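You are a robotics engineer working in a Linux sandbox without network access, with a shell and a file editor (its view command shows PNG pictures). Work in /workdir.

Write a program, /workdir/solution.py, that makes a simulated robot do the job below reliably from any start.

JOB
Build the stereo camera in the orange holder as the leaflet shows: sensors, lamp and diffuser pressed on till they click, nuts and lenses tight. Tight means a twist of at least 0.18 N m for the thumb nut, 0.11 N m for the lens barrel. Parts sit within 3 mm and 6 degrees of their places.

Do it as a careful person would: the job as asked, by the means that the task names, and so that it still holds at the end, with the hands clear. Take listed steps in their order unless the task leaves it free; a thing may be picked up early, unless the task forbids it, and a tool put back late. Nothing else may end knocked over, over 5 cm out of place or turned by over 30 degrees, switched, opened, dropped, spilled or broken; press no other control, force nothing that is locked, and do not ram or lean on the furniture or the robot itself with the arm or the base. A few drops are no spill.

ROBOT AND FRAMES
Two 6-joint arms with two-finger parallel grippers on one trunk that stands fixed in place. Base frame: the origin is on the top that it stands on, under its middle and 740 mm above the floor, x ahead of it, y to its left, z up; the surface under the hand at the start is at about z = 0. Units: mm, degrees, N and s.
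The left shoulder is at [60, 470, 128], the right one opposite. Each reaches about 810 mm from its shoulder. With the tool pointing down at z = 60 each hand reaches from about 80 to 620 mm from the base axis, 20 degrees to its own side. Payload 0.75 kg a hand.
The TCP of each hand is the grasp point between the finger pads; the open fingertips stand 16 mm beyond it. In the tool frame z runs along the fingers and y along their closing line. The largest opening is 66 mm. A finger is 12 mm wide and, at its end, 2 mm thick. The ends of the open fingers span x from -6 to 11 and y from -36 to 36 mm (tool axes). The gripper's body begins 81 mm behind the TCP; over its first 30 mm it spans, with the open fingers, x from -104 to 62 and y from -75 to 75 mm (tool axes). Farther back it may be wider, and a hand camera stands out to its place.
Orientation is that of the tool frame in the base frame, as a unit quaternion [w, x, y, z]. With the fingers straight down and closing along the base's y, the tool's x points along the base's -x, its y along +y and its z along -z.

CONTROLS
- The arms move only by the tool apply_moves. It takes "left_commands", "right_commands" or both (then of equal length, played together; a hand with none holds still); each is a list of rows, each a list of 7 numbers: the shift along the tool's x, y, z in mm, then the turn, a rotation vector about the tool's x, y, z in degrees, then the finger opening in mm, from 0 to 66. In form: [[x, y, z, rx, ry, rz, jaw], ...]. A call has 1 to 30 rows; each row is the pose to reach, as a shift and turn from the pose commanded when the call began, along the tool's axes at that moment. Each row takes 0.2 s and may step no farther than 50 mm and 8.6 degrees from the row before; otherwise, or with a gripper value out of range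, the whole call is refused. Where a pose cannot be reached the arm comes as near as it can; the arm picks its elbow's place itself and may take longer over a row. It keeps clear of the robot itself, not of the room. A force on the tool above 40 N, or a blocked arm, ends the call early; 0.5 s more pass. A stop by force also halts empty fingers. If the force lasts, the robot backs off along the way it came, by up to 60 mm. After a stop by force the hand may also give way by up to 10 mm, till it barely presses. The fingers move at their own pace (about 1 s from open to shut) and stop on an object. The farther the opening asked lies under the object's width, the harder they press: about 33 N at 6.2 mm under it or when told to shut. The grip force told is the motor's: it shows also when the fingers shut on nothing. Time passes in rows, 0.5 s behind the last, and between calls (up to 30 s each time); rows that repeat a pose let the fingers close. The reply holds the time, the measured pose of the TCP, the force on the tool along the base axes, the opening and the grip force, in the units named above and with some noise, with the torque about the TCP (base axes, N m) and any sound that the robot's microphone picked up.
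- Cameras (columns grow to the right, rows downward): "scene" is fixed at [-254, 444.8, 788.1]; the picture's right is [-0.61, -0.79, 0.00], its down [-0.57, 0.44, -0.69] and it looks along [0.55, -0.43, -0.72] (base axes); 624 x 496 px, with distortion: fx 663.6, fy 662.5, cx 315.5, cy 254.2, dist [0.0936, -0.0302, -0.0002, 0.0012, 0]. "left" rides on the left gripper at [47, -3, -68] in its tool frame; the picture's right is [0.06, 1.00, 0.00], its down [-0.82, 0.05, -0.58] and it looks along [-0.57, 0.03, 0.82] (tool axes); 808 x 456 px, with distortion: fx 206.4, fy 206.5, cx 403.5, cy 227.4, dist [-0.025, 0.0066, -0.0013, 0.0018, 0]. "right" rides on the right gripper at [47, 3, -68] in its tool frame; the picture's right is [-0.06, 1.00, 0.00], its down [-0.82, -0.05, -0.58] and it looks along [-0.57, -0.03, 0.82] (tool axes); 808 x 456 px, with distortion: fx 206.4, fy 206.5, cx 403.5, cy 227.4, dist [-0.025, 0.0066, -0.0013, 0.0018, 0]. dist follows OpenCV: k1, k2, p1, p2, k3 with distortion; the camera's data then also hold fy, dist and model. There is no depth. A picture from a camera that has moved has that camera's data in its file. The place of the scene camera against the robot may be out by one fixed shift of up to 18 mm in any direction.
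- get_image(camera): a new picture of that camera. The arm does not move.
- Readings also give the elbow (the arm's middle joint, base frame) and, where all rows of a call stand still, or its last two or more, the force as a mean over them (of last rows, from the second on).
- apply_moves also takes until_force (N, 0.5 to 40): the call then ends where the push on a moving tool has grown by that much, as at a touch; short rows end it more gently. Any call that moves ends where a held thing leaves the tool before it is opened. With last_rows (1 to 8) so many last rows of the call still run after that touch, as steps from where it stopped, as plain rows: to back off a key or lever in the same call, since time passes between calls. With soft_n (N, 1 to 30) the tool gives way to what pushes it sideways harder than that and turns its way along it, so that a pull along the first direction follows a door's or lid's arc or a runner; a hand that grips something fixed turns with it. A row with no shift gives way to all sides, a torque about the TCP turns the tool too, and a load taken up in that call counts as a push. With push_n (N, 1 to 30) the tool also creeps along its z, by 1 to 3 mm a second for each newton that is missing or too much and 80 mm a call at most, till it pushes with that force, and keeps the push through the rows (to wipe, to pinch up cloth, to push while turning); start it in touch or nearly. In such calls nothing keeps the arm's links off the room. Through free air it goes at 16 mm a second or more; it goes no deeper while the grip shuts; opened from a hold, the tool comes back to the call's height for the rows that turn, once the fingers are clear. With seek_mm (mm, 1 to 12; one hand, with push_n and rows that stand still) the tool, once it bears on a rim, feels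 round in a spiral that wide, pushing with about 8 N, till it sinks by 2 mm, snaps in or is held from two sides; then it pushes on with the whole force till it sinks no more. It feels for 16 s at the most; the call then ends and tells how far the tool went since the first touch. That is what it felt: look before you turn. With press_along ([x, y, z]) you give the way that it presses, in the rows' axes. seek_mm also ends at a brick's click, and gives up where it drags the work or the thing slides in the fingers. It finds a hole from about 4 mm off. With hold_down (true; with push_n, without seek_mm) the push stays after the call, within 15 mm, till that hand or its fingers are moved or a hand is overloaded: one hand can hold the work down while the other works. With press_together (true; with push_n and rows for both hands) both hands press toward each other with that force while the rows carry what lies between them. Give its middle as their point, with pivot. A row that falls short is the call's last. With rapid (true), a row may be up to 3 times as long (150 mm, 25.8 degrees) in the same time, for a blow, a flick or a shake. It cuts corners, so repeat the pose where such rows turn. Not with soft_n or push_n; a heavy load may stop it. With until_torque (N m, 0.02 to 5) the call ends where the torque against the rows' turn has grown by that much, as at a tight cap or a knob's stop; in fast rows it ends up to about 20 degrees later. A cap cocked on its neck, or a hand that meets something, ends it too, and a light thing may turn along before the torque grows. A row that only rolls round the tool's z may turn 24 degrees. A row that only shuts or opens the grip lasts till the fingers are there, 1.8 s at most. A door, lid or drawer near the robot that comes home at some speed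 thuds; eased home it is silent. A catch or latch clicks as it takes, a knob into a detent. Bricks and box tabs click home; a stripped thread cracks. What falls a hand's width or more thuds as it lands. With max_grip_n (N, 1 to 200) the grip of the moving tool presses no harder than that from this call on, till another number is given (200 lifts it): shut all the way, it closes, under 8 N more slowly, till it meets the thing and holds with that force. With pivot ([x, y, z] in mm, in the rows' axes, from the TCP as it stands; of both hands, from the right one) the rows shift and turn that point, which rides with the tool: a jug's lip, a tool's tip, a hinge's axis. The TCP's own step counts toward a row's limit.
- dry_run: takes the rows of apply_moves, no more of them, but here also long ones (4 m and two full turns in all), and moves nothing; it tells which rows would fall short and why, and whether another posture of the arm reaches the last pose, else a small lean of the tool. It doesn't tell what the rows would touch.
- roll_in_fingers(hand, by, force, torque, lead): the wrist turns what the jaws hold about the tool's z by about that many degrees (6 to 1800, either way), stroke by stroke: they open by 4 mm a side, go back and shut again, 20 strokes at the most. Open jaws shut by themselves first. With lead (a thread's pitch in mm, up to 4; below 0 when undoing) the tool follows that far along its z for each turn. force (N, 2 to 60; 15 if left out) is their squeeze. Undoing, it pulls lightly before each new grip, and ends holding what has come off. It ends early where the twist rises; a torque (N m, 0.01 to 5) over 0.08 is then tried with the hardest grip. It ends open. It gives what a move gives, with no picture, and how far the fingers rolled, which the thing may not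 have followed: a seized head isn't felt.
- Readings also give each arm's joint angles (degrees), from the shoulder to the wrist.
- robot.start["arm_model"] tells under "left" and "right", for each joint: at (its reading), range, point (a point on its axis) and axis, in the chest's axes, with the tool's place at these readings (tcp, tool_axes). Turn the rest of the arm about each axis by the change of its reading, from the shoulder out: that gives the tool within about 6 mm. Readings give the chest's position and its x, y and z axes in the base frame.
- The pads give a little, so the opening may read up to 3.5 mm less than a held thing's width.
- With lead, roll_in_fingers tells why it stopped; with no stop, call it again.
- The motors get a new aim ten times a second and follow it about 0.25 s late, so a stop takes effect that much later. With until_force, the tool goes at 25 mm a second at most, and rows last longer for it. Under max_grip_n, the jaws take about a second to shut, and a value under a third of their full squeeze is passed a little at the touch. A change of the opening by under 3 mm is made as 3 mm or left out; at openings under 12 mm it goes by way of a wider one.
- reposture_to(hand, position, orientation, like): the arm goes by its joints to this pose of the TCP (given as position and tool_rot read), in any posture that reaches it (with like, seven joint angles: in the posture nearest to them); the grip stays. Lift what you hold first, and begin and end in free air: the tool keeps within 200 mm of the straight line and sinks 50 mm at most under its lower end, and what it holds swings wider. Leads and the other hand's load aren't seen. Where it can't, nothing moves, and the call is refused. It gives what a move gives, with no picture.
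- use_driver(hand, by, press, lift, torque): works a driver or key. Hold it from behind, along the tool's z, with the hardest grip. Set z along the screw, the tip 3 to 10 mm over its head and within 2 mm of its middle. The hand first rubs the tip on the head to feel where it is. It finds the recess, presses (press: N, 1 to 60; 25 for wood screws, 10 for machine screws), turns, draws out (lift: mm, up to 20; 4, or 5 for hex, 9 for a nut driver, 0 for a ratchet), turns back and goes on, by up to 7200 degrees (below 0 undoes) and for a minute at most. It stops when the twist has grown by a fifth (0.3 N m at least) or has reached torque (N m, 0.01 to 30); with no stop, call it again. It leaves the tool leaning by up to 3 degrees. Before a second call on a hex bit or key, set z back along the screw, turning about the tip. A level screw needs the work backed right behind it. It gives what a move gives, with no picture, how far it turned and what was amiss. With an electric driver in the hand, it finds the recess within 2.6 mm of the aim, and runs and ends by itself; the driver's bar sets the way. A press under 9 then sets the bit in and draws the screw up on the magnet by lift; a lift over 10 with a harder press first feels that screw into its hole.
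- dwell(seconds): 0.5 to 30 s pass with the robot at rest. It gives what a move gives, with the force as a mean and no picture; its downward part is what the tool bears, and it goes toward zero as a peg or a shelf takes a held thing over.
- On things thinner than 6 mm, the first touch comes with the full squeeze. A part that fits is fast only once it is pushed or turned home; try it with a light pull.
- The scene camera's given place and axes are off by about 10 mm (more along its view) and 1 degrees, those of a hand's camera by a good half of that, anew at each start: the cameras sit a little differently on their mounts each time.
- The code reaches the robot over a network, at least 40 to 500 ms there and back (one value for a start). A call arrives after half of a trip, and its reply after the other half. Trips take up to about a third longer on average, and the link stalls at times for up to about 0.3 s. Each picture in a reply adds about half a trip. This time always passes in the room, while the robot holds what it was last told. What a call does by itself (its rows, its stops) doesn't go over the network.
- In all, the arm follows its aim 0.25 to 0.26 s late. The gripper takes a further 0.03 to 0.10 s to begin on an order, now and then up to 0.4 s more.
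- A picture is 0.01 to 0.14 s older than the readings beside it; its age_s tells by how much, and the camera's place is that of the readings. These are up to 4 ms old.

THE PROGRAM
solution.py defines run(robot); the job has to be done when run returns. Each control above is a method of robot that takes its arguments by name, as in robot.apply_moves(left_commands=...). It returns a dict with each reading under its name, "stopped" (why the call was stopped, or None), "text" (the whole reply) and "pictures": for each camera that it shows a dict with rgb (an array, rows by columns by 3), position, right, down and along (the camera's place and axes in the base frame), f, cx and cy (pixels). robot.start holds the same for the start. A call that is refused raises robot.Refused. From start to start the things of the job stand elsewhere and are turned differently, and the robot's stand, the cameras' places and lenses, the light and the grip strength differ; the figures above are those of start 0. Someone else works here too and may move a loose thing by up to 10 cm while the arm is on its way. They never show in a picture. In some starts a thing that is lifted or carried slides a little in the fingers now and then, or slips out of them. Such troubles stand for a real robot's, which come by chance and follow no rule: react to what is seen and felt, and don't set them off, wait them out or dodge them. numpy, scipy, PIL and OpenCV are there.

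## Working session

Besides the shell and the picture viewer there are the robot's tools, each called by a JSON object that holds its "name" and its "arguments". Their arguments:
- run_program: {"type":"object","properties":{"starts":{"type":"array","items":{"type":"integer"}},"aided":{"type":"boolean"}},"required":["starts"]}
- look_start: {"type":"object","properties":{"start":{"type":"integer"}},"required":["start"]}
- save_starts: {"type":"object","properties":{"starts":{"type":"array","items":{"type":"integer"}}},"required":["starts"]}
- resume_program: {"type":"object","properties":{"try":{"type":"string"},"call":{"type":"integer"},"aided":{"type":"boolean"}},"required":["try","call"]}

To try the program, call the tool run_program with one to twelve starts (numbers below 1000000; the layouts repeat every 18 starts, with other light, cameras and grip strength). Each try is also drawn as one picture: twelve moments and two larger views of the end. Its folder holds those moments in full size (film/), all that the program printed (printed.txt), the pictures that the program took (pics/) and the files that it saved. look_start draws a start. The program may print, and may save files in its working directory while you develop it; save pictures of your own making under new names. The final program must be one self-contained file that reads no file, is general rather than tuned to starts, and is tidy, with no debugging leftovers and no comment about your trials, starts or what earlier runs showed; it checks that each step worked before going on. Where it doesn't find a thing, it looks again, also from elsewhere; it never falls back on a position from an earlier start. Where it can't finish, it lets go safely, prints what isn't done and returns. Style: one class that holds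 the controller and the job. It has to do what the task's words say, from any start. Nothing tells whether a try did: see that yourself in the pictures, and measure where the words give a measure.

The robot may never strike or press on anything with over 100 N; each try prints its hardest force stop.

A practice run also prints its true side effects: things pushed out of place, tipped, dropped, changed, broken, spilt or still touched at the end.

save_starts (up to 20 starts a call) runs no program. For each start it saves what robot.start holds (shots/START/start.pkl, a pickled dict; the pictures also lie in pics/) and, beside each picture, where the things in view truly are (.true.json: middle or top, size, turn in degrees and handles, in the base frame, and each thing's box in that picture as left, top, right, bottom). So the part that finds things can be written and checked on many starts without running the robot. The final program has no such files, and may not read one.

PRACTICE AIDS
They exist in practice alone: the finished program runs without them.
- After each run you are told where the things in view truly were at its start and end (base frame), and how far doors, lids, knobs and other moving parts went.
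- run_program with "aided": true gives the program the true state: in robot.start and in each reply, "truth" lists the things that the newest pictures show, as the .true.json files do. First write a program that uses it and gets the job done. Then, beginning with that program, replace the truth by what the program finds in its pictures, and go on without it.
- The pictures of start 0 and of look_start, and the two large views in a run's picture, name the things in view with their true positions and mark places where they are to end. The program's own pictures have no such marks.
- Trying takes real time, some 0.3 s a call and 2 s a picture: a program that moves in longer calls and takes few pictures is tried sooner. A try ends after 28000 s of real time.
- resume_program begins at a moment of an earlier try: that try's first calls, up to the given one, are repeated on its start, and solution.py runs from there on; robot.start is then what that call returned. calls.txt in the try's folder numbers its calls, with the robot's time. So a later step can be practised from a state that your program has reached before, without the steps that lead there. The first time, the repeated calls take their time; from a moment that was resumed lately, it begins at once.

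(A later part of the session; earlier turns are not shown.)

```bash
cd /workdir; cat src/f_find.py src/i_fix.py
```

```text
    # ---------------------------------------------------------------------------- finding things

    def look(self, arm, wanted=(), view=None, state=None, least=LEAST_SUPPORT):
        """Fits the assembly, what the hand holds and the wanted parts to a view; gives each one's support.

        A poor fit is tried again with more sway of the hand allowed. An arm that still sees the assembly
        elsewhere has lost its bearings. The fit is kept only if all wanted parts are where it puts them.
        """
        view = view or self.picture(arm)
        nodes = [node for node in [self.holder, *self.parts] if node.base is not None and (
            self.is_built(node) or node.carrier is arm.tool or any(node is other for other in wanted))]
        state, loose = self.state if state is None else state, self.doubt.copy()
        loose[arm.tool.slot, arm.tool.slot] += LOOSE_SWAY ** 2
        fit = self.fit(arm, view, nodes, state, self.doubt)
        if fit.overall < 0.85:
            second = self.fit(arm, view, nodes, state, loose)
            fit = second if second.overall > max(fit.overall + 0.08, 0.65) else fit
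        for node, support in zip(nodes, fit.support):
            node.support = support
        built = fit.points * [self.is_built(node) for node in nodes]
        if built.sum() > 60 and built @ fit.support < 0.4 * built.sum():
            arm.oriented = False
        if any(node.support < least for node in wanted):
            return False
        self.state, self.doubt = fit.state, fit.doubt
        return True

    def try_guesses(self, arm, view, part, guesses, doubt):
        """Puts a part at the guess at its pose whose own merit and support in a view add up best; gives that sum.

        A fit that turns far from its guess has caught on something else.
        """
        sums = []
        for merit, guess in guesses:
            self.put_on(part, part.carrier, guess, doubt)
            fit = self.fit(arm, view, [part], self.state, self.doubt)
            strayed = is_long(part.kind) and norm(fit.state[part.slot[3:]]) > 15
            sums.append(merit + fit.support[0] * (not strayed))
        self.put_on(part, part.carrier, guesses[np.argmax(sums)][1], doubt)
        return max(sums)

    def is_built(self, node):
        return node is self.holder or node.carrier is not None and self.is_built(node.carrier)

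    def sight_holder(self, arm, view):
        """Looks for the holder in a view and, if it is there, learns the arm's errors from it."""
        found = sightings(chart_of(view, self.pose(arm.camera)), HOLDER)
        if not found or found[0].seen < 0.5:
            return
        first, state = self.holder.base is None, self.state.copy()
        if first:
            self.attach(self.holder, None, found[0].pose, STANDING_DOUBT)
        x, y, *_, yaw = as_six(inv(self.holder.base) @ found[0].pose)
        state[self.holder.slot] = x, y, 0, 0, 0, wrapped(yaw, 180)
        if self.look(arm, [self.holder], view, state, least=0.8):
            arm.oriented = True
        elif first:
            self.holder.base = None

    def orient(self, arm):
        """Learns the errors of an arm that doesn't know its bearings anew, from close views of the holder."""
        if arm.oriented:
            return
        self.make_room(arm)
        known = self.state.copy(), self.doubt.copy()
        self.attach(arm, None, None, ARM_DOUBT)
        for height, setback in ((230, 15), (180, 50)):
            goal = self.viewpoint(arm, self.pose(self.holder), height, setback)
            if goal is not None and self.travel(arm, goal):
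                self.sight_holder(arm, self.picture(arm))
        if not arm.oriented:
            self.state, self.doubt = known

    def is_plausible(self, chart, kind, pose):
        """Whether a loose part could stand at the pose and be seen there."""
        spot = np.array([[*pose[:2, 3], 5]])
        fixed = [piece.planes for piece in FIXTURES] + [HOLDER.solids[0].planes @ inv(self.pose(self.holder))]
        backdrop = np.r_[centroid(shadow(chart, kind, pose)) + chart.corner, 5] if is_on_edge(kind, pose) else spot[0]
        behind = self.leaflet.base is not None and hidden_by(
            LEAFLET.solids[0], upright(*-chart.eye) @ self.leaflet.base @ upright(y=5 - kind.size[1] / 2),
            backdrop[None] - chart.eye)[0]
        known = any(name == kind.name and norm((place - spot[0])[:2]) < 20 for name, place in self.decoys)
        near = min(radius_of(arm.chain, pose) for arm in self.arms) < 700
        on_table = np.all((self.table[0] < pose[:2, 3]) & (pose[:2, 3] < self.table[1] - 10))
        return clearance(fixed, spot) > 4 and near and on_table and not behind and not known

    def take_stock(self, chart):
        """Updates from a chart where the loose parts stand."""
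        loose = [part for part in self.parts if part.carrier is None]
        for part in loose:
            if part.base is not None and is_bare(chart, part.kind, self.pose(part)):
                part.base, part.score = None, 0.0
        kinds = {part.kind.name: part.kind for part in loose}.values()
        found = [(sighting, kind) for kind in kinds for sighting in sightings(chart, kind, kind.name in self.upset)
                 if self.is_plausible(chart, kind, sighting.pose)]
        updated = []
        for sighting, kind in sorted(found, key=lambda entry: -entry[0].score):
            near = [part for part in loose if part.base is not None and norm(
                (self.pose(part) - sighting.pose)[:2, 3]) < (max(40, kind.size[0] / 2) if part.kind is kind else 22)]
            same = [part for part in near if part.kind is kind]
            rivals = [part for part in near if part.kind is not kind]
            part = min(same or [part for part in loose if part.kind is kind], key=lambda part: part.score)
            needed = max([part.score - 0.12 * bool(same), *(rival.score for rival in rivals)])
            if sighting.score > needed and not any(part is other for other in updated):
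                for rival in rivals:
                    rival.base, rival.score = None, 0.0
                self.put_on(part, None, sighting.pose, STANDING_DOUBT)
                part.score = sighting.score
                updated.append(part)

    def side_pose(self, arm, x, y, z, yaw):
        """A pose given toward the arm's own side, drawn back from the wall and to within reach."""
        side = np.sign(arm.chain.points[0, 1])
        return self.within_reach(arm, pointing_down(min(x, max(self.table[1][0] - 145, 250)), y * side, z, yaw * side))

    def calibrate(self, arm):
        """Measures the camera's place on the hand, rolling the wrist to see the fingers against other things."""
        views = []
        for angle in (20, -40, 20):
            self.roll(arm, angle, pace=10)
            views.append(self.picture(arm))
        arm.camera.base = fit_mount(views, arm.width, arm.camera.base)

    def survey(self):
        """Finds the table's edges, the holder, the leaflet and the parts, and learns both arms' errors on the way."""
        def charted():
            return [chart_of(view, self.pose_at(arm, joints) @ arm.camera.base) for arm, view, joints in shots]

        shots = []
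        for arm in self.arms:
            self.calibrate(arm)
        for stop in [None, *OVERVIEW, *SECOND_LOOKS]:
            if len(shots) > 2 * len(OVERVIEW) and self.holder.base is not None:
                break
            for arm in self.arms:
                if stop:
                    self.travel(arm, self.side_pose(arm, *stop))
                view = self.picture(arm)
                self.sight_holder(arm, view)
                shots.append((arm, view, arm.joints))
            self.table = table_bounds(charted())
        if self.holder.base is None:
            return False
        for arm in self.arms:
            self.orient(arm)
        charts = charted()
        self.table, leaflet = table_bounds(charts), find_leaflet(charts)
        if leaflet.score > 0.2:
            self.attach(self.leaflet, None, leaflet.pose, STANDING_DOUBT)
        for chart in charts:
            self.take_stock(chart)
        return True

    def make_room(self, arm):
        """Takes the other hand out of the way."""
        for other in self.arms:
            parking = self.side_pose(other, *PARKING)
            if other is not arm and norm((self.pose(other.tool) - parking)[:3, 3]) > 60:
                self.travel(other, parking)

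    def viewpoint(self, arm, pose, height, setback):
        """A clear pose from which the camera looks down on a place, near the hand's present yaw."""
        obstacles, hull, present = self.obstacles(), self.hull_of(arm), yaw_of(self.pose(arm.tool))
        offsets = [(-setback - back, aside) for back, aside in ((0, 0), (45, 0), (0, 60), (0, -60), (95, 0))]
        for rise, offset, change in itertools.product((0, 40, 90), offsets, (0, 30, -30, 60, -60, 90, -90, 135, -135, 180)):
            goal = self.within_reach(arm, upright(*pose[:2, 3], height + rise, present + change) @ pointing_down(*offset))
            if goal is not None and clearance(obstacles, mapped(goal, hull)) > 25:
                joints = self.joints_for(arm, goal)
                if abs(joints[5]) < 140 and shoulder_room(arm.chain, joints) > 10:
                    return goal
        return None

    def guesses_at(self, part, chart, toward):
        """Poses, each with a merit, in which a sighted part may rest.

        The patch of a long one that was upset tells little more than its line. A small one that lies
        rather keeps the way it points toward.
        """
        kind, here = part.kind, self.pose(part)
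        guesses = [(-0.002 * twist, here @ upright(yaw=twist)) for twist in ((0, 30, 60) if kind is SENSOR else (0,))]
        if kind.name not in self.upset:
            return guesses
        if is_long(kind):
            line = upright(*here[:2, 3], 0, bearing(here[:2, 0]))
            rests = [(0, 0), *itertools.product(TIPPINGS.get(kind.name, ()), (90, 270))]
            return [(0.15 * (tilt == 0), line @ upright(0, shift, 0, side) @ lying(kind, tilt))
                    for tilt, side in rests for shift in range(-32, 33, 16)]
        return guesses + [(score + 0.4 * min(pose[:2, 2] @ toward, 0), pose)
                          for score, _, pose in sightings(chart, kind, True) if norm((pose - here)[:2, 3]) < 30]

    def inspect(self, arm, part):
        """Looks at a loose part from above and measures its pose. Tells whether it was there."""
        low, toward = 170 if is_long(part.kind) else CLEAR_HEIGHT, self.pose(part)[:2, 2]
        setbacks = (15, 80) if part.kind.name not in self.upset else (15, -47) if is_long(part.kind) else (-35, 80)
        for height, setback in zip((low, low + 40), setbacks):
            goal = self.viewpoint(arm, self.pose(part), height, setback)
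            if goal is None or not self.travel(arm, goal):
                continue
            view = self.picture(arm)
            chart, part.score = chart_of(view, self.pose(arm.camera)), 0.0
            self.take_stock(chart)
            if part.base is None:
                return False
            self.try_guesses(arm, view, part, self.guesses_at(part, chart, toward), STANDING_DOUBT)
            if self.look(arm, [part], view, least=LEAST_SUPPORT if part.score else 0.8):
                return True
        self.decoys.append((part.kind.name, self.pose(part)[:3, 3]))
        part.base, part.score = None, 0.0
        return False

    # ----------------------------------------------------------------------------- fixing a part

    def lay(self, job):
        """Takes a part that is in its guides down to its seat. Tells whether it got there."""
        for tolerance in (2.5, 3.2, 4):
            self.glide(job.arm, self.goal_for(job, -1), pace=3)
            self.bear_down(job.arm, 4)
            if not self.check_hold(job.arm, job.part):
                return False
            if self.height_over(job) < tolerance:
                return True
            self.wiggle_down(job.arm, self.goal_for(job, -2), True)
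        return False

    def press(self, job, clicks):
        """Presses a part that is on its plug, ever harder, till it clicks. Tells whether it did."""
        for force in (5, 9, 12, 15, 18):
            if self.clicks > clicks or self.bear_down(job.arm, force) > 33:
                break
        self.check_hold(job.arm, job.part)
        return self.clicks > clicks

    def level(self, job):
        """Presses with the shut fingers on top of a part that went on askew, so that it sits flat."""
        arm, part = job.arm, job.part
        top = mapped(self.pose(job.carrier) @ job.seat, np.array([0, 0, part.kind.size[2] + 1]))
        touch = pointing_down(*top, yaw_of(self.pose(arm.tool))) @ upright(-PAD_X, 0, -TIP)
        self.set_jaw(arm, 0)
        self.glide(arm, raised(touch, 6), pace=5)
        if self.nudge(arm, raised(touch, 6), across=1.2, up=2.5, yaw=5):
            self.glide(arm, raised(touch, -1.5), pace=2)
            self.bear_down(arm, 9)
        self.glide(arm, raised(touch, 12), pace=4)
        self.let_go(arm)
        self.attach(part, job.carrier, job.seat, RELEASED_DOUBT)
        self.look(arm)

    def roll(self, arm, angle, pace=22, **options):
        """Rolls the wrist clockwise by the angle. Tells whether it went all the way."""
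        count = int(abs(angle) / pace) + 1
        return self.send(arm, [arm.aim @ upright(yaw=angle * k / count) for k in range(1, count + 1)], **options)

    def room_to_roll(self, arm):
        """How far the wrist is from the end of a clockwise stroke."""
        return STROKE + arm.joints[5] * arm.chain.axes[5, 2]

    def in_line(self, job):
        """The tool's pose, at its present yaw, in which its axis is that of a part on its thread."""
        axis, rise = self.pose(job.carrier) @ job.seat, np.clip(self.misfit(job)[2, 3], 0, job.step.entry)
        return axis @ pointing_down(0, 0, rise + job.arm.grip.tips + TIP, yaw_of(inv(axis) @ self.pose(job.arm.tool)))

    def grip_anew(self, job, room, looking):
        """Opens, rolls back till there is the room to roll, and grips a part on its thread in line with it."""
        arm, part = job.arm, job.part
        self.set_jaw(arm, arm.grip.width + 10)
        if arm.adrift:
            self.regain_aim(arm)
        if tilt_of(self.pose(arm.tool)) < 177:
            self.glide(arm, self.in_line(job), pace=4)
        self.roll(arm, min(self.room_to_roll(arm) - room, 0))
        if looking:
            self.stir()
            self.doubt[part.slot[2], part.slot[2]] += 0.6 ** 2
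            self.look(arm)
        self.nudge(arm, self.in_line(job), across=1.3, up=2.0, yaw=5, tries=3)
        self.set_jaw(arm, 0)
        return abs(arm.width - arm.grip.width) < 3.5

    def run_down(self, job):
        """One stroke. Gives the angle turned and whether the part still turned freely."""
        room = self.room_to_roll(job.arm)
        free = self.roll(job.arm, room, until_torque=0.1)
        angle = room - self.room_to_roll(job.arm)
        job.part.base = raised(job.part.base, -min(PITCH * angle / 360, max(self.misfit(job)[2, 3], 0)))
        return angle, free

    def tighten(self, job):
        """Twists a part slowly till it withstands more than is asked, and a little on. Tells whether it did."""
        tight = not self.roll(job.arm, 36, pace=2.5, until_torque=1.1 * job.step.twist)
        if tight:
            self.roll(job.arm, 10, pace=3)
        return tight

    def screw(self, job):
        """Turns a part that sits on its thread down, stroke by stroke.

        Tells whether it ends "tight", "spinning" without taking hold, or "unproven". A part that binds
        while it is still high is turned back and started anew.
        """
        arm, step = job.arm, job.step
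        self.bear_down(arm, 3)
        self.attach(job.part, job.carrier, raised(job.seat, step.catch), THREAD_DOUBT)
        needed, turned, free = 360 * step.catch / PITCH, 0.0, True
        for stroke in range(int(needed / STROKE) + 8):
            room, looking = 2 * STROKE if free else 60, stroke % 3 == 0 or not free
            if not (self.grip_anew(job, room, looking) or self.grip_anew(job, room, True)):
                break
            high = self.misfit(job)[2, 3] > 0.6 * step.catch
            if free:
                if stroke == 0 or high and turned > 0.6 * needed:
                    self.bear_down(arm, 3)
                angle, free = self.run_down(job)
                turned += angle
                if free and turned > needed + 1500:
                    return "spinning"
            elif high and turned < 0.7 * needed:
                self.roll(arm, -90)
                free = True
            elif self.tighten(job):
                return "tight"
            else:
                free = turned < 0.9 * needed
        return "unproven"
```

```bash
cd /workdir; cat src/a_geometry.py; cat dev/wrap.py dev/full.py dev/exp22.py dev/brief.sh dev/edit.py
```

```text
"""Builds the stereo camera in the orange holder, in the order of the leaflet.

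Units are mm, degrees, N and s. Poses are 4 x 4 matrices; a part's frame lies in the middle of its
underside, with x along its length.
"""
import itertools
from collections import namedtuple
from types import SimpleNamespace

import cv2
import numpy as np
from numpy.linalg import inv, norm
from scipy.linalg import block_diag
from scipy.spatial import ConvexHull
from scipy.spatial.transform import Rotation

RAD = np.pi / 180
HANDS = ("left", "right")


# ---------------------------------------------------------------------------------------- geometry

def turn(vector):
    """Rotation matrix of a rotation vector."""
    return cv2.Rodrigues(np.array(vector, float) * RAD)[0]


def turn_vector(rotation):
    return Rotation.from_matrix(rotation).as_rotvec(degrees=True)


def frame(rotation=np.eye(3), place=(0, 0, 0)):
    pose = np.eye(4)
    pose[:3, :3], pose[:3, 3] = rotation, place
    return pose


def as_pose(six):
    """Pose of a shift followed by a rotation vector."""
    return frame(turn(six[3:]), six[:3])


def as_six(pose):
    return np.r_[pose[:3, 3], turn_vector(pose[:3, :3])]


def upright(x=0.0, y=0.0, z=0.0, yaw=0.0):
    return as_pose([x, y, z, 0, 0, yaw])


def leaning(angle):
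    """The turn that leans what is upright toward x."""
    return as_pose([0, 0, 0, 0, angle, 0])


def pointing_down(x=0.0, y=0.0, z=0.0, yaw=0.0):
    """Tool pose with the fingers down and the camera looking along the yaw."""
    return upright(x, y, z, yaw) @ np.diag([-1.0, 1, -1, 1])


def raised(pose, height):
    return upright(z=height) @ pose


def mapped(pose, points):
    return points @ pose[:3, :3].T + pose[:3, 3]


def pose_gap(goal, pose):
    """Shift and turn from the pose to the goal, along the outer frame's axes."""
    return np.r_[goal[:3, 3] - pose[:3, 3], turn_vector(goal[:3, :3] @ pose[:3, :3].T)]


def between(first, second, share):
    gap = pose_gap(second, first) * share
    return frame(turn(gap[3:]) @ first[:3, :3], first[:3, 3] + gap[:3])


def yaw_of(pose):
    return np.arctan2(-pose[0, 1], pose[1, 1]) / RAD


def bearing(vector):
    return np.arctan2(vector[1], vector[0]) / RAD


def tilt_of(pose):
    return np.arccos(np.clip(pose[2, 2], -1, 1)) / RAD


def wrapped(angle, period=360.0):
    return (angle + period / 2) % period - period / 2


def nearest_rotation(matrix):
    left, _, right = np.linalg.svd(matrix)
    return left @ right


# -------------------------------------------------------------------------------------- kinematics

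LEAST_BEND = 21

Chain = namedtuple("Chain", "used axes points zero limits tool")


def make_chain(model, chest):
    """The six moving joints of an arm model, in the base frame."""
    used = [j for j, (low, high) in enumerate(model["range"]) if high > low]
    axes = np.array(model["axis"], float)[used]
    tool = frame(nearest_rotation(np.array(model["tool_axes"]).T), np.array(model["tcp"]) + chest)
    return Chain(used, axes / norm(axes, axis=1)[:, None], np.array(model["point"])[used] + chest,
                 np.array(model["at"])[used], np.array(model["range"])[used], tool)


def forward(chain, joints):
    """Tool pose, and how it shifts and turns with each joint."""
    pose, axes, points = np.eye(4), [], []
    for axis, point, angle in zip(chain.axes, chain.points, joints - chain.zero):
        axes.append(pose[:3, :3] @ axis)
        points.append(mapped(pose, point))
        rotation = turn(axis * angle)
        pose = pose @ frame(rotation, point - rotation @ point)
    pose = pose @ chain.tool
    return pose, np.hstack([np.cross(axes, pose[:3, 3] - points) * RAD, axes]).T


def inverse(chain, goal, joints):
    """Joint angles near the given ones that reach the goal, or None."""
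    joints = np.array(joints, float)
    for _ in range(25):
        pose, jacobian = forward(chain, joints)
        gap = pose_gap(goal, pose)
        if np.abs(gap).max() < 2e-3:
            return joints
        step = np.linalg.solve(jacobian.T @ jacobian + 1e-4 * np.eye(6), jacobian.T @ gap)
        joints += step * min(1, 25 / np.abs(step).max())
        joints[2] = max(joints[2], 15)
    return None


def reach(chain, goal):
    """Joint angles within the limits that reach the goal with elbow and wrist bent, or None."""
    foot, joints = chain.points[0], chain.zero.copy()
    swing = wrapped(bearing(goal[:3, 3] - foot) - bearing(chain.tool[:3, 3] - foot))
    joints[0] += swing * chain.axes[0, 2]
    joints[5] = wrapped(joints[5] + (yaw_of(goal) - yaw_of(chain.tool) - swing) * chain.axes[5, 2])
    joints = inverse(chain, goal, joints)
    if joints is None or min(joints[2], joints[4]) < LEAST_BEND:
        return None
    return joints if np.all((joints > chain.limits[:, 0] + 6) & (joints < chain.limits[:, 1] - 6)) else None


def radius_of(chain, pose):
    return norm((pose[:3, 3] - chain.points[0])[:2])


def shoulder_room(chain, joints):
    """How far the gripper's flanks and the wrist are from meeting the arm's own shoulder."""
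    pose = forward(chain, joints)[0]
    flanks = mapped(pose, np.array([[0, 33, -60], [0, -33, -60], [-10, 0, -230]]))
    return norm((flanks - chain.points[0])[:, :2], axis=1).min() - (163 if pose[2, 3] < 110 else 90)


def droop(chain, joints):
    """How far the arm's weight turns each joint beyond its command."""
    return np.array([0, 0.0034 * (radius_of(chain, forward(chain, joints)[0]) - 65), 0.35, 0, 0, 0])


def stickiness(chain, joints):
    """How far each joint trails its command for friction."""
    return np.array([0.14, 0.2 + 0.002 * radius_of(chain, forward(chain, joints)[0]), 0.44, 0.25, 0.25, 0.25])


def read_joints(chain, reply, hand):
    """Joint angles that agree best with both the read angles and the read pose of the tool."""
    joints = np.array(reply[hand + "_joint angles"], float)[chain.used]
    w, x, y, z = reply[hand + "_tool_rot"]
    pose, jacobian = forward(chain, joints)
    gap = pose_gap(frame(Rotation.from_quat([x, y, z, w]).as_matrix(), reply[hand + "_position"]), pose)
    weighted = jacobian.T * [0.3, 0.3, 0.3, 1, 1, 1]
    return joints + np.linalg.solve(weighted @ jacobian + np.eye(6), weighted @ gap)


def joint_path(chain, corners):
    """Joint angles for each row of a way through the corners, slow near each of them."""
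    path = []
    for start, end in zip(corners, corners[1:]):
        shift = norm(pose_gap(forward(chain, end)[0], forward(chain, start)[0])[:3])
        roll = abs(end[5] - start[5]) + abs(end[0] - start[0])
        if max(shift, roll) > 1:
            count = int(max(shift / 30, roll / 6.5)) + 2
            shares = np.arange(1, count + 1) / count
            path += [start + (end - start) * (share - np.sin(2 * np.pi * share) / 20) for share in shares]
    return path or [corners[-1]]


def in_rows(start, aims):
    """The commanded poses, with more between them where a step would be too long for one row."""
    rows = []
    for last, aim in zip([start, *aims], aims):
        gap = pose_gap(aim, last)
        count = int(max(norm(gap[:3]) / 48, norm(gap[3:]) / 8.3)) + 1
        rows += [between(last, aim, k / count) for k in range(1, count + 1)]
    return rows


def clearance(obstacles, points):
    """A lower bound on the distance from the points to convex obstacles, each given by its face planes."""
    return min((points @ planes[:, :3].T + planes[:, 3]).max(1).min() for planes in obstacles)


# ================= development wrapper =================
import pickle, time, os, glob, io, sys
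np.set_printoptions(precision=2, suppress=True, linewidth=220)
KINDS = {k.name: k for k in list(globals().values()) if isinstance(k, Kind)}
class Pk(pickle.Pickler):
    def persistent_id(s, o):
        if isinstance(o, Kind): return ('kind', o.name)
        if isinstance(o, Chain): return ('chain', tuple(o))
        if isinstance(o, Chart): return ('none', 0)
        if isinstance(o, Grip): return ('grip', tuple(o))
        if isinstance(o, Step): return ('step', STEPS.index(o))
class Up(pickle.Unpickler):
    def persistent_load(s, p): return KINDS[p[1]] if p[0] == 'kind' else STEPS[p[1]] if p[0] == 'step' else Chain(*p[1]) if p[0] == 'chain' else Grip(*p[1]) if p[0] == 'grip' else None
class Spy:
    def __init__(s, robot, n=0): s.r = robot; s.n = n; s.start = robot.start; s.Refused = robot.Refused; s.truth = robot.start.get('truth'); s.f = open('log.txt', 'w'); s.t = 0
    def __getattr__(s, name):
        def f(**k):
            r = getattr(s.r, name)(**k); s.n += 1; s.truth = r.get('truth') or s.truth; s.t = r.get('time_s', s.t)
            if name == 'get_image': s.pic = r['pictures'][k['camera']]
            else:
                known = ('position', 'tool_rot', 'wrist_force', 'ft_torque', 'width', 'finger_force', 'joint angles', 'elbow', 'mean force', 'axes', 'time_s', 'stopped', 'text', 'pictures', 'truth', 'z of', 'so far', 'z of', 'travel')
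                ex = {a: b for a, b in r.items() if not a.endswith(known)}
                if [a for a in ex if 'allow' not in a] or r.get('stopped'): s.log('   *', name, (r.get('stopped') or '')[:110], {a: b for a, b in ex.items() if 'stopped' not in a and 'allow' not in a})
            return r
        return f
    def log(s, *a): print(f'{s.n} {s.t:.0f}s', *a, file=s.f, flush=True)
class Dev(CameraBuilder):
    def __init__(s, robot, mark=None):
        if mark:
            s.__dict__.update(Up(open('/workdir/runs/' + mark, 'rb')).load()); s.robot = Spy(robot, s.calls); s.note(robot.start); s.__dict__.setdefault('upset', set()); s.__dict__.setdefault('table', (np.array([-80, -590]), np.array([600, 590])))
        else: CameraBuilder.__init__(s, Spy(robot))
        s.log = s.robot.log; s.records = []
    def mark(s, name):
        s.calls = s.robot.n
        Pk(open(f'{s.robot.n}.pkl', 'wb')).dump({k: v for k, v in s.__dict__.items() if k not in ('robot', 'log', 'records', 'job')}); s.log('MARK', name)
    def fit(s, arm, view, nodes, state, doubt):
        F = CameraBuilder.fit(s, arm, view, nodes, state, doubt); cam = s.locate(arm.camera, F.state)[0]
        if sys._getframe(1).f_code.co_name == 'try_guesses': return F
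        if doubt is not s.doubt and F.overall <= max(s.overall + 0.08, 0.65): return F
        s.overall = F.overall
        s.log('  fit' if doubt is s.doubt else '  LOOSEfit', arm.hand[0], f'{F.overall:.2f}', 'd', pose_gap(s.locate(arm.tool, F.state)[0], s.pose(arm.tool)).round(1), *[f'{n.kind.name[:4]}:{q:.2f}' for n, q in zip(nodes, F.support) if q > 0 or n.carrier is arm.tool])
        e = s.measure(arm, view, nodes, F.state, doubt, 2)
        rec = dict(n=s.robot.n, hand=arm.hand, rgb=np.clip(view.rgb, 0, 255).astype(np.uint8), view=(view.focal, view.centre, view.distortion, np.packbits(view.covered)), joints=arm.joints, tool=s.locate(arm.tool, F.state)[0], cam=cam, sway=F.state[arm.tool.slot],
                   items=[(n.kind.name, inv(cam) @ s.locate(n, F.state)[0], q) for n, q in zip(nodes, F.support)], truth=s.robot.truth,
                   dots=None if e is None else (project(view, e.points), e.sharp & (np.abs(e.distance) < 1)))
        pickle.dump(rec, open(f'fit{s.robot.n:04d}.pkl', 'wb'))
        return F
    def follow(s, arm, path):
        q0, c0, b = arm.joints.copy(), inverse(arm.chain, arm.aim, arm.joints), np.zeros(6)
        r = CameraBuilder.follow(s, arm, path)
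        pickle.dump(dict(n=s.robot.n, hand=arm.hand, q0=q0, c0=c0, bias=b, path=np.array(path), q=arm.joints, c=inverse(arm.chain, arm.aim, arm.joints), ok=r, by=sys._getframe(1).f_code.co_name,
                         held=s.held_by(arm) and s.held_by(arm).kind.name, chain=tuple(arm.chain), F=s.reply[arm.hand+'_wrist_force']), open('moves.pkl', 'ab'))
        return r
    def trace(s, tag, job=None):
        job = job or s.job; s.log('  ', tag, as_six(s.misfit(job)).round(1), s.state_of(job.arm))
    def wiggle_down(s, *a): s.trace('hover'); CameraBuilder.wiggle_down(s, *a); s.trace('wiggled')
    def lower(s, job):
        s.job = job; s.mark('high ' + job.part.kind.name); r = CameraBuilder.lower(s, job); s.trace(f'lowered {r}'); s.truth(job.part.kind.name); return r
    def carry_out(s, step, place):
        s.task = [(t, p) for t in STEPS for p in t.places].index((step, place)); s.mark(f'task {s.task} {step.kind.name}'); return CameraBuilder.carry_out(s, step, place)
    def release(s, job):
        s.trace('release'); r = CameraBuilder.release(s, job); s.truth(job.part.kind.name); return r
    def is_seated(s, job):
        r = CameraBuilder.is_seated(s, job); s.log('  seated', r, job.part.kind.name, round(job.part.support, 2), as_six(s.misfit(job)).round(1)); return r
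    def run_down(s, job):
        s.log('  from tool', (inv(s.pose(job.carrier) @ job.seat) @ s.pose(job.arm.tool))[:3, 3].round(1), s.state_of(job.arm))
        r = CameraBuilder.run_down(s, job); s.log('  stroke', round(r[0]), r[1], s.twist_on(job.arm), 'h', s.misfit(job)[2, 3].round(1), 'tool', (inv(s.pose(job.carrier) @ job.seat) @ s.pose(job.arm.tool))[:3, 3].round(1), s.state_of(job.arm)); return r
    def twist_on(s, arm): return s.reply[arm.hand + '_ft_torque'][2]
    def tighten(s, job):
        s.truth(job.part.kind.name); a = s.room_to_roll(job.arm); h = s.misfit(job)[2, 3].round(1); t = (inv(s.pose(job.carrier) @ job.seat) @ s.pose(job.arm.tool))[:3, 3].round(1)
        r = CameraBuilder.tighten(s, job); s.log('  tighten', r, 'by', round(a - s.room_to_roll(job.arm)), s.twist_on(job.arm), 'h', h, 'tool', t, s.state_of(job.arm)); return r
    def truth(s, name): s.robot.truth and s.log('   truth', *[f"{t['centre'][:2]}z{t['foot_top_z'][0]} {t['yaw']} t{t['tilt']}".replace('.0', '') for t in s.robot.truth if name in t['name']])
    def check_hold(s, arm, part):
        h = s.hold_of(arm, part); b = part.base; s.quiet = 0; r = CameraBuilder.check_hold(s, arm, part)
        if part.base is not b or not r: s.log('  SLID', r, pose_gap(s.hold_of(arm, part), h).round(1), 'w', arm.width)
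        return r
    def state_of(s, arm):
        r = s.reply; h = arm.hand
        return f"F{np.array(r[h+'_wrist_force']).round()} w{arm.width} g{r[h+'_finger_force']}"
def traced(name):
    def f(s, *a, **k):
        r = getattr(CameraBuilder, name)(s, *a, **k); arm = a[0] if a and hasattr(a[0], 'hand') else None; ex = []
        for x in a[1:] if arm else a:
            if isinstance(x, np.ndarray) and x.shape == (4, 4) and arm: ex += [x[:3, 3].round(), 'gap', pose_gap(x, s.pose(arm.tool)).round(1)]
            elif isinstance(x, (Job, Step)): pass
            elif isinstance(x, Grip): ex += [f'grip{x.width}/{len(x.leans)}']
            elif hasattr(x, 'kind'): ex += [x.kind.name, None if x.base is None else as_six(inv(s.pose(x.carrier)) @ s.pose(x) if x.carrier is None or s.is_built(x) else inv(s.pose(x)) @ s.pose(x.carrier) @ np.diag([-1, 1, -1, 1])).round(1)]
            elif isinstance(x, Kind): ex += [x.name]
            elif isinstance(x, (int, float)): ex += [round(x, 1)]
        s.log(name, arm.hand[0] if arm else '', *ex, '->', r if isinstance(r, (bool, np.bool_, type(None), float, str, int)) else '.', s.state_of(arm) if arm and name not in ('travel', 'inspect') else ''); return r
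    setattr(Dev, name, f)
for name in 'travel orient inspect pick survey install bring_near put_down leave_behind lay press level screw bear_down'.split():
    if hasattr(CameraBuilder, name): traced(name)
def run(robot):
    import traceback
    c = Dev(robot)
    try: c.build(); c.log('END')
    except Exception: c.log('CRASH', traceback.format_exc()[-1500:]); print('DEV CRASH')
def run(robot):
    import traceback
    MARKS = {k: v for k, v in (l.split() for l in open('/workdir/dev/marks.txt'))}
    c = Dev(robot, MARKS[os.getcwd().split('start')[-1]])
    for a in c.arms: a.grip = getattr(a, 'grip', None)
    try:
        for step, place in [(t, p) for t in STEPS for p in t.places][c.task:c.task + int(MARKS.get('n', 99))]:
            if not c.carry_out(step, place): break
        c.stand_clear(); c.log('END', c.faults)
    except Exception: c.log('CRASH', traceback.format_exc()[-1500:]); print('DEV CRASH')
#!/bin/bash
# brief.sh run : key events of each start
for d in /workdir/runs/$1*; do echo "== $(basename $d) $(tail -1 $d/printed.txt | cut -c1-100) $(tail -1 $d/log.txt | cut -c1-30)"; grep -E -A${A:-0} --no-group-separator -e "${2:--> False|SLID|\*|CRASH|tighten False|bring_near|lowered False|seated False}" $d/log.txt | grep -v "'snap'\|torque grew\|twist against" | cut -c1-${W:-150} | head -${N:-30}; done
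def sub(f,*pairs):
    s=open('/workdir/'+(f if '/' in f else 'src/'+f)).read()
    for a,b in zip(pairs[::2],pairs[1::2]):
        assert s.count(a)==1,(f,a,s.count(a))
        s=s.replace(a,b)
    open('/workdir/'+(f if '/' in f else 'src/'+f),'w').write(s)
def cut(f,a,b,new):
    s=open('/workdir/'+(f if '/' in f else 'src/'+f)).read(); i=s.index(a); j=s.index(b,i+1) if b else len(s)
    open('/workdir/'+(f if '/' in f else 'src/'+f),'w').write(s[:i]+new+s[j:])
```

```bash
cd /workdir; grep -n "MARK" runs/050_start106/log.txt; awk '/MARK task 8/,/MARK task 9/' runs/050_start106/log.txt | cut -c1-170 | head -110
```

```text
14:28 43s MARK task 0 housing
42:55 112s MARK high housing
61:66 132s MARK task 1 board
74:76 153s MARK high board
91:87 173s MARK task 2 sensor
102:98 196s MARK high sensor
130:123 244s MARK task 3 sensor
141:133 268s MARK high sensor
160:146 290s MARK task 4 cover
188:174 364s MARK high cover
205:188 392s MARK task 5 nut
216:201 419s MARK high nut
257:260 536s MARK task 6 nut
269:273 562s MARK high nut
310:329 675s MARK task 7 lens
324:343 706s MARK high lens
356:386 790s MARK task 8 lens
381:414 853s MARK high lens
432:464 944s MARK high lens
486:507 1016s MARK high lens
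522:556 1110s MARK task 9 lamp
547:586 1183s MARK high lamp
565:599 1208s MARK task 10 diffuser
593:629 1285s MARK high diffuser
386 790s MARK task 8 lens
388 799s travel l [230. 400. 190.] gap [ 1.8 -0.2  1.2 -0.1 -0.3  0.1] -> True 
388 799s orient r -> None F[ 0.  0. -0.] w37.2 g0.1
389 804s travel r [433. -39. 115.] gap [ 0.9 -0.6  3.1  0.4 -0.2  0.1] -> True 
390 804s   fit r 0.91 d [ 0.1 -0.   0.2 -0.   0.1 -0.1] hold:0.98 cove:0.97 nut:0.74 nut:1.00 lens:0.89 lens:0.74
390 804s inspect r lens [ 468.1  -16.2   -0.     0.     0.  -173.3] -> True 
391 810s travel r [469. -16.  70.] gap [-0.  -0.4 -1.  -0.2 -0.   0.2] -> True 
392 810s   fit r 0.91 d [ 0.1 -0.2 -0.3 -0.1  0.   0.1] hold:0.87 cove:1.00 lens:0.88
397 820s pick r lens [ -0.8  -0.   34.7  12.6   0.  179.6] grip27/9 -> True F[-10. -13.  -3.] w26.6 g33.0
398 826s travel r [180.   1.  70.] gap [-0.6  1.1 -0.  -0.1 -0.2  0.3] -> True 
399 826s   fit r 0.92 d [-0.6 -0.7 -0.3 -0.1  0.2 -0.1] hold:0.98 hous:0.65 cove:0.91 lens:0.95
402 832s bear_down r 4 -> 12.9 F[-1. -6. -1.] w26.6 g33.1
404 836s leave_behind r -> None F[-0.  2. -1.] w39.6 g0.1
404 836s put_down r -> None F[-0.  2. -1.] w39.6 g0.1
404 836s bring_near  lens [ 180.2    0.5    0.    -0.    -0.  -105.2] -> None 
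404 836s orient r -> None F[-0.  2. -1.] w39.6 g0.1
405 838s travel r [176. -14. 115.] gap [ 0.4  0.9 -0.   0.1 -0.1  0. ] -> True 
406 838s   fit r 0.82 d [-0.2  0.2  0.1  0.  -0.   0.1] hold:0.98 hous:0.42 cove:0.48 nut:0.84 lens:0.91
406 838s inspect r lens [179.8  -0.6  -0.    0.   -0.   94.7] -> True 
407 841s travel r [180.   2.  69.] gap [ 0.5 -1.3  0.1  0.  -0.1 -0.1] -> True 
408 841s   fit r 0.85 d [ 0.1 -0.1 -0.  -0.   0.  -0. ] hold:0.96 hous:0.45 cove:0.61 lens:1.00
411 848s pick r lens [  3.3  -0.9  29.2  -0.   -0.  -15. ] grip27/1 -> True F[1. 6. 0.] w26.8 g32.9
412 848s   fit r 0.82 d [-0.  -0.  -0.2  0.   0.1 -0. ] hold:0.94 hous:0.43 cove:1.00 lens:0.85
413 853s travel r [391.  -1. 106.] gap [ 0.1  0.5  1.4  0.1 -0.   0.2] -> True 
414 853s   fit r 0.92 d [-0.1  0.   0.   0.  -0.   0. ] hold:1.00 cove:0.94 nut:0.96 lens:0.73 lens:0.79
414 853s MARK high lens
416 856s   fit r 0.88 d [ 0.2  0.1 -0.  -0.   0.  -0. ] hold:0.88 cove:0.93 nut:0.91 lens:0.78 lens:0.72
419 862s    hover [ 0.1 -0.2 10.8 -0.1 -0.   0.1] F[-0. -0. -1.] w26.8 g33.8
420 868s    wiggled [-1.1  1.9  4.4  0.   0.   0.1] F[-1. -2. -4.] w26.8 g32.7
421 868s   fit r 0.91 d [-0.1 -0.   0.1  0.   0.  -0. ] hold:1.00 cove:0.93 nut:0.96 lens:0.72 lens:0.85
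423 871s   fit r 0.85 d [ 0.1 -0.1 -0.  -0.  -0.   0. ] hold:0.70 cove:0.95 nut:0.95 lens:0.73 lens:0.82
424 873s    hover [-0.4  0.5  7.4  0.1  0.3  0. ] F[-1. -1. -3.] w26.8 g33.0
425 879s    wiggled [-1.8  0.3  7.1  0.  -0.2 -0.1] F[-4. -8. -5.] w26.8 g32.2
426 879s   fit r 0.84 d [0.  0.  0.1 0.  0.  0. ] hold:0.70 cove:0.91 nut:0.96 lens:0.72 lens:0.88
428 882s   fit r 0.88 d [-0.2 -0.1  0.  -0.   0.  -0. ] hold:0.79 cove:0.98 nut:0.93 lens:0.77 lens:0.79
431 887s    hover [-1.2  0.6  2.8  0.1  0.7 -0. ] F[10. 13.  2.] w26.7 g33.2
432 894s    wiggled [-0.6  0.4  7.6 -0.2 -0.1 -0.1] F[ 2.  2. -1.] w26.7 g32.7
433 894s   fit r 0.85 d [-0.   0.1  0.   0.   0.   0. ] hold:0.71 cove:0.96 nut:0.95 lens:0.71 lens:0.82
435 896s   fit r 0.83 d [ 0.1 -0.2  0.3 -0.1 -0.   0.1] hold:0.94 cove:0.79 nut:0.86 lens:0.71 lens:0.69
435 896s    hover [-0.3 -0.1  8.2 -0.1 -0.1 -0. ] F[-4. -7. -3.] w26.7 g33.5
436 903s    wiggled [-0.4 -0.  14.9 -0.4 -1.  -0. ] F[ -8. -12.  -4.] w26.7 g32.7
437 903s   fit r 0.86 d [-0.1  0.1 -0.1  0.1  0.1 -0. ] hold:0.71 cove:0.96 nut:0.95 lens:0.72 lens:0.88
439 905s   fit r 0.87 d [ 0.  -0.1 -0.  -0.   0.   0. ] hold:0.80 cove:0.97 nut:0.93 lens:0.71 lens:0.82
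439 905s    hover [-0.7  0.6 17.1 -0.5 -1.9  0.2] F[-2. -4. -2.] w26.7 g32.9
439 905s    wiggled [-0.7  0.6 17.1 -0.5 -1.9  0.2] F[-2. -4. -2.] w26.7 g32.9
440 905s   fit r 0.87 d [-0. -0. -0.  0.  0.  0.] hold:0.81 cove:0.97 nut:0.91 lens:0.72 lens:0.82
441 905s   fit r 0.87 d [-0. -0. -0.  0.  0. -0.] hold:0.77 cove:0.97 nut:0.94 lens:0.71 lens:0.82
441 905s    hover [-0.6  0.6 17.  -0.5 -2.2  0.2] F[-2. -4. -2.] w26.7 g32.9
441 905s    wiggled [-0.6  0.6 17.  -0.5 -2.2  0.2] F[-2. -4. -2.] w26.7 g32.9
442 905s   fit r 0.87 d [-0.  -0.  -0.1  0.   0.   0. ] hold:0.78 cove:0.97 nut:0.95 lens:0.72 lens:0.82
443 905s   fit r 0.88 d [-0. -0. -0.  0.  0.  0.] hold:0.78 cove:0.97 nut:0.96 lens:0.72 lens:0.82
443 905s    hover [-0.5  0.6 16.8 -0.5 -2.4  0.3] F[-2. -4. -2.] w26.7 g32.9
443 905s    wiggled [-0.5  0.6 16.8 -0.5 -2.4  0.3] F[-2. -4. -2.] w26.7 g32.9
444 905s   fit r 0.88 d [-0. -0. -0. -0.  0.  0.] hold:0.80 cove:0.96 nut:0.98 lens:0.72 lens:0.82
445 905s   fit r 0.88 d [-0.  -0.  -0.1  0.   0.   0. ] hold:0.79 cove:0.96 nut:0.98 lens:0.72 lens:0.82
445 905s    hover [-0.5  0.6 16.8 -0.5 -2.6  0.3] F[-2. -4. -2.] w26.7 g32.9
445 905s    wiggled [-0.5  0.6 16.8 -0.5 -2.6  0.3] F[-2. -4. -2.] w26.7 g32.9
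446 905s   fit r 0.87 d [-0.  -0.  -0.1  0.   0.   0. ] hold:0.76 cove:0.96 nut:0.95 lens:0.74 lens:0.88
446 905s    lowered False [-0.4  0.6 16.7 -0.5 -2.7  0.3] F[-2. -4. -2.] w26.7 g32.9
446 905s    truth [391, 66]z45 107 t0 [390, -6]z60 -144 t6
446 905s install r lens [  3.7  -1.   30.9   0.5   5.3 -15.5] cover [ 0.  -0.2 14.  -0.  -0.   0. ] [-36.   0.  23.] gap [-427.5    0.8  -69.6  -88.7  154.    -2.1] -> Fa
448 916s travel r [181.   4.  66.] gap [ 1.9  0.4 -1.5 -0.  -0.   0. ] -> True 
449 916s   fit r 0.85 d [-0.1 -0.1  0.   0.1 -0.  -0. ] hold:0.94 hous:0.44 cove:0.75 nut:0.75 lens:0.90
452 922s bear_down r 4 -> 9.7 F[1. 4. 4.] w26.2 g33.4
454 926s leave_behind r -> None F[ 0.  4. -1.] w40.1 g0.1
454 926s put_down r -> None F[ 0.  4. -1.] w40.1 g0.1
454 926s orient r -> None F[ 0.  4. -1.] w40.1 g0.1
455 929s travel r [176. -12. 115.] gap [ 0.4 -0.5  0.2 -0.1 -0.1 -0. ] -> True 
456 929s   fit r 0.84 d [-0.2 -0.   0.  -0.1  0.   0. ] hold:0.99 hous:0.75 cove:0.49 nut:0.84 lens:0.91
456 929s inspect r lens [179.4   2.4  -0.    0.   -0.   50.7] -> True 
457 932s travel r [180.   5.  69.] gap [-0.2 -0.1 -0.2  0.  -0.   0.1] -> True 
458 932s   fit r 0.83 d [-0.1 -0.1 -0.1 -0.   0.1 -0. ] hold:0.96 hous:0.40 cove:0.65 lens:0.95
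461 939s pick r lens [ 3.2  1.9 30.2  0.  -0.2 30. ] grip27/1 -> True F[ 1.  3. -1.] w26.4 g33.3
462 939s   fit r 0.78 d [ 0.1 -0.2  0.1 -0.1 -0.1 -0. ] hold:0.90 hous:0.36 cove:0.94 lens:0.83
463 944s travel r [392.   0. 106.] gap [-0.5  1.2 -3.3  0.   0.1 -0.1] -> True 
464 944s   fit r 0.93 d [ 0.   0.1  0.1  0.  -0.   0. ] hold:1.00 cove:0.94 nut:1.00 lens:0.70 lens:0.83
464 944s MARK high lens
466 947s   fit r 0.52 d [-0.  -0.   0.3 -0.   0.  -0. ] hold:0.97 cove:0.36 nut:0.23 lens:0.72 lens:0.81
466 947s   LOOSEfit r 0.79 d [ 1.1  1.5  1.6 -0.6  0.9 -0.3] hold:0.67 cove:0.85 nut:0.90 lens:0.72 lens:0.71
468 951s    hover [ 0.   0.1  9.6 -0.1  0.   0.3] F[-3. -5. -3.] w26.2 g32.5
469 957s    wiggled [-1.6 -1.4  6.3  0.  -0.   0. ] F[ 3.  2. -0.] w26.2 g32.8
470 957s   fit r 0.90 d [-0.  -0.  -0.2  0.1 -0.1 -0. ] hold:1.00 cove:0.90 nut:0.94 lens:0.74 lens:0.88
472 960s   fit r 0.84 d [ 0.1 -0.1 -0.1  0.  -0.1 -0. ] hold:0.69 cove:0.94 nut:0.94 lens:0.76 lens:0.67
475 966s    hover [-1.8 -0.6  4.4 -0.2  0.4 -0. ] F[ 9. 14.  5.] w26.2 g32.7
476 972s    wiggled [-0.5 -0.5  5.2  0.  -0.3 -0.1] F[ 9. 13.  2.] w26.2 g33.3
477 972s   fit r 0.87 d [-0.1  0.  -0.2  0.   0.   0. ] hold:0.92 cove:0.91 nut:0.95 lens:0.62 lens:0.88
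477 972s   fit r 0.90 d [-0.1  0.  -0.2  0.   0.   0. ] hold:0.92 cove:0.91 nut:0.95 lens:0.81 lens:0.88
477 972s   SLID True [-2.7 -0.1  0.6  0.3 -6.5  0.1] w 26.2
479 976s   fit r 0.94 d [-0.1 -0.3  0.  -0.1  0.   0. ] hold:1.00 cove:0.97 nut:0.93 lens:0.80 lens:0.86
479 976s    hover [ 1.8 -0.2 18.2  0.6 -1.9  0.1] F[ -8. -11.  -2.] w26.2 g33.2
479 976s    wiggled [ 1.8 -0.2 18.2  0.6 -1.9  0.1] F[ -8. -11.  -2.] w26.2 g33.2
480 976s   fit r 0.94 d [-0. -0. -0. -0.  0.  0.] hold:1.00 cove:0.96 nut:0.92 lens:0.81 lens:0.86
481 976s   fit r 0.94 d [-0.  0. -0. -0.  0.  0.] hold:1.00 cove:0.96 nut:0.93 lens:0.80 lens:0.86
481 976s    hover [ 1.9 -0.3 17.9  0.5 -2.   0.1] F[ -8. -11.  -2.] w26.2 g33.2
481 976s    wiggled [ 1.9 -0.3 17.9  0.5 -2.   0.1] F[ -8. -11.  -2.] w26.2 g33.2
482 976s   fit r 0.94 d [-0.  0. -0. -0.  0.  0.] hold:1.00 cove:0.96 nut:0.95 lens:0.81 lens:0.86
483 976s   fit r 0.93 d [-0.  0. -0. -0.  0.  0.] hold:1.00 cove:0.95 nut:0.93 lens:0.80 lens:0.86
483 976s    hover [ 1.9 -0.2 17.7  0.5 -2.   0.2] F[ -8. -11.  -2.] w26.2 g33.2
483 976s    wiggled [ 1.9 -0.2 17.7  0.5 -2.   0.2] F[ -8. -11.  -2.] w26.2 g33.2
484 976s   fit r 0.94 d [-0.  0.  0. -0.  0.  0.] hold:1.00 cove:0.94 nut:0.96 lens:0.83 lens:0.86
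485 976s   fit r 0.94 d [-0.  0. -0. -0.  0.  0.] hold:1.00 cove:0.94 nut:0.95 lens:0.83 lens:0.87
485 976s    hover [ 2.  -0.1 17.7  0.4 -2.1  0.2] F[ -8. -11.  -2.] w26.2 g33.2
485 976s    wiggled [ 2.  -0.1 17.7  0.4 -2.1  0.2] F[ -8. -11.  -2.] w26.2 g33.2
486 976s   fit r 0.94 d [-0.   0.1  0.  -0.   0.   0. ] hold:1.00 cove:0.96 nut:0.93 lens:0.83 lens:0.87
487 976s   fit r 0.93 d [-0.   0.1  0.  -0.   0.   0. ] hold:1.00 cove:0.94 nut:0.93 lens:0.81 lens:0.87
487 976s    hover [ 2.  -0.  17.7  0.4 -2.2  0.2] F[ -8. -11.  -2.] w26.2 g33.2
487 976s    wiggled [ 2.  -0.  17.7  0.4 -2.2  0.2] F[ -8. -11.  -2.] w26.2 g33.2
488 976s   fit r 0.94 d [-0.  0.  0. -0.  0.  0.] hold:1.00 cove:0.94 nut:0.95 lens:0.83 lens:0.87
489 976s   fit r 0.94 d [-0.  0.  0. -0.  0.  0.] hold:1.00 cove:0.94 nut:0.97 lens:0.81 lens:0.88
489 976s    hover [ 2.   0.  17.6  0.4 -2.2  0.2] F[ -8. -11.  -2.] w26.2 g33.2
```

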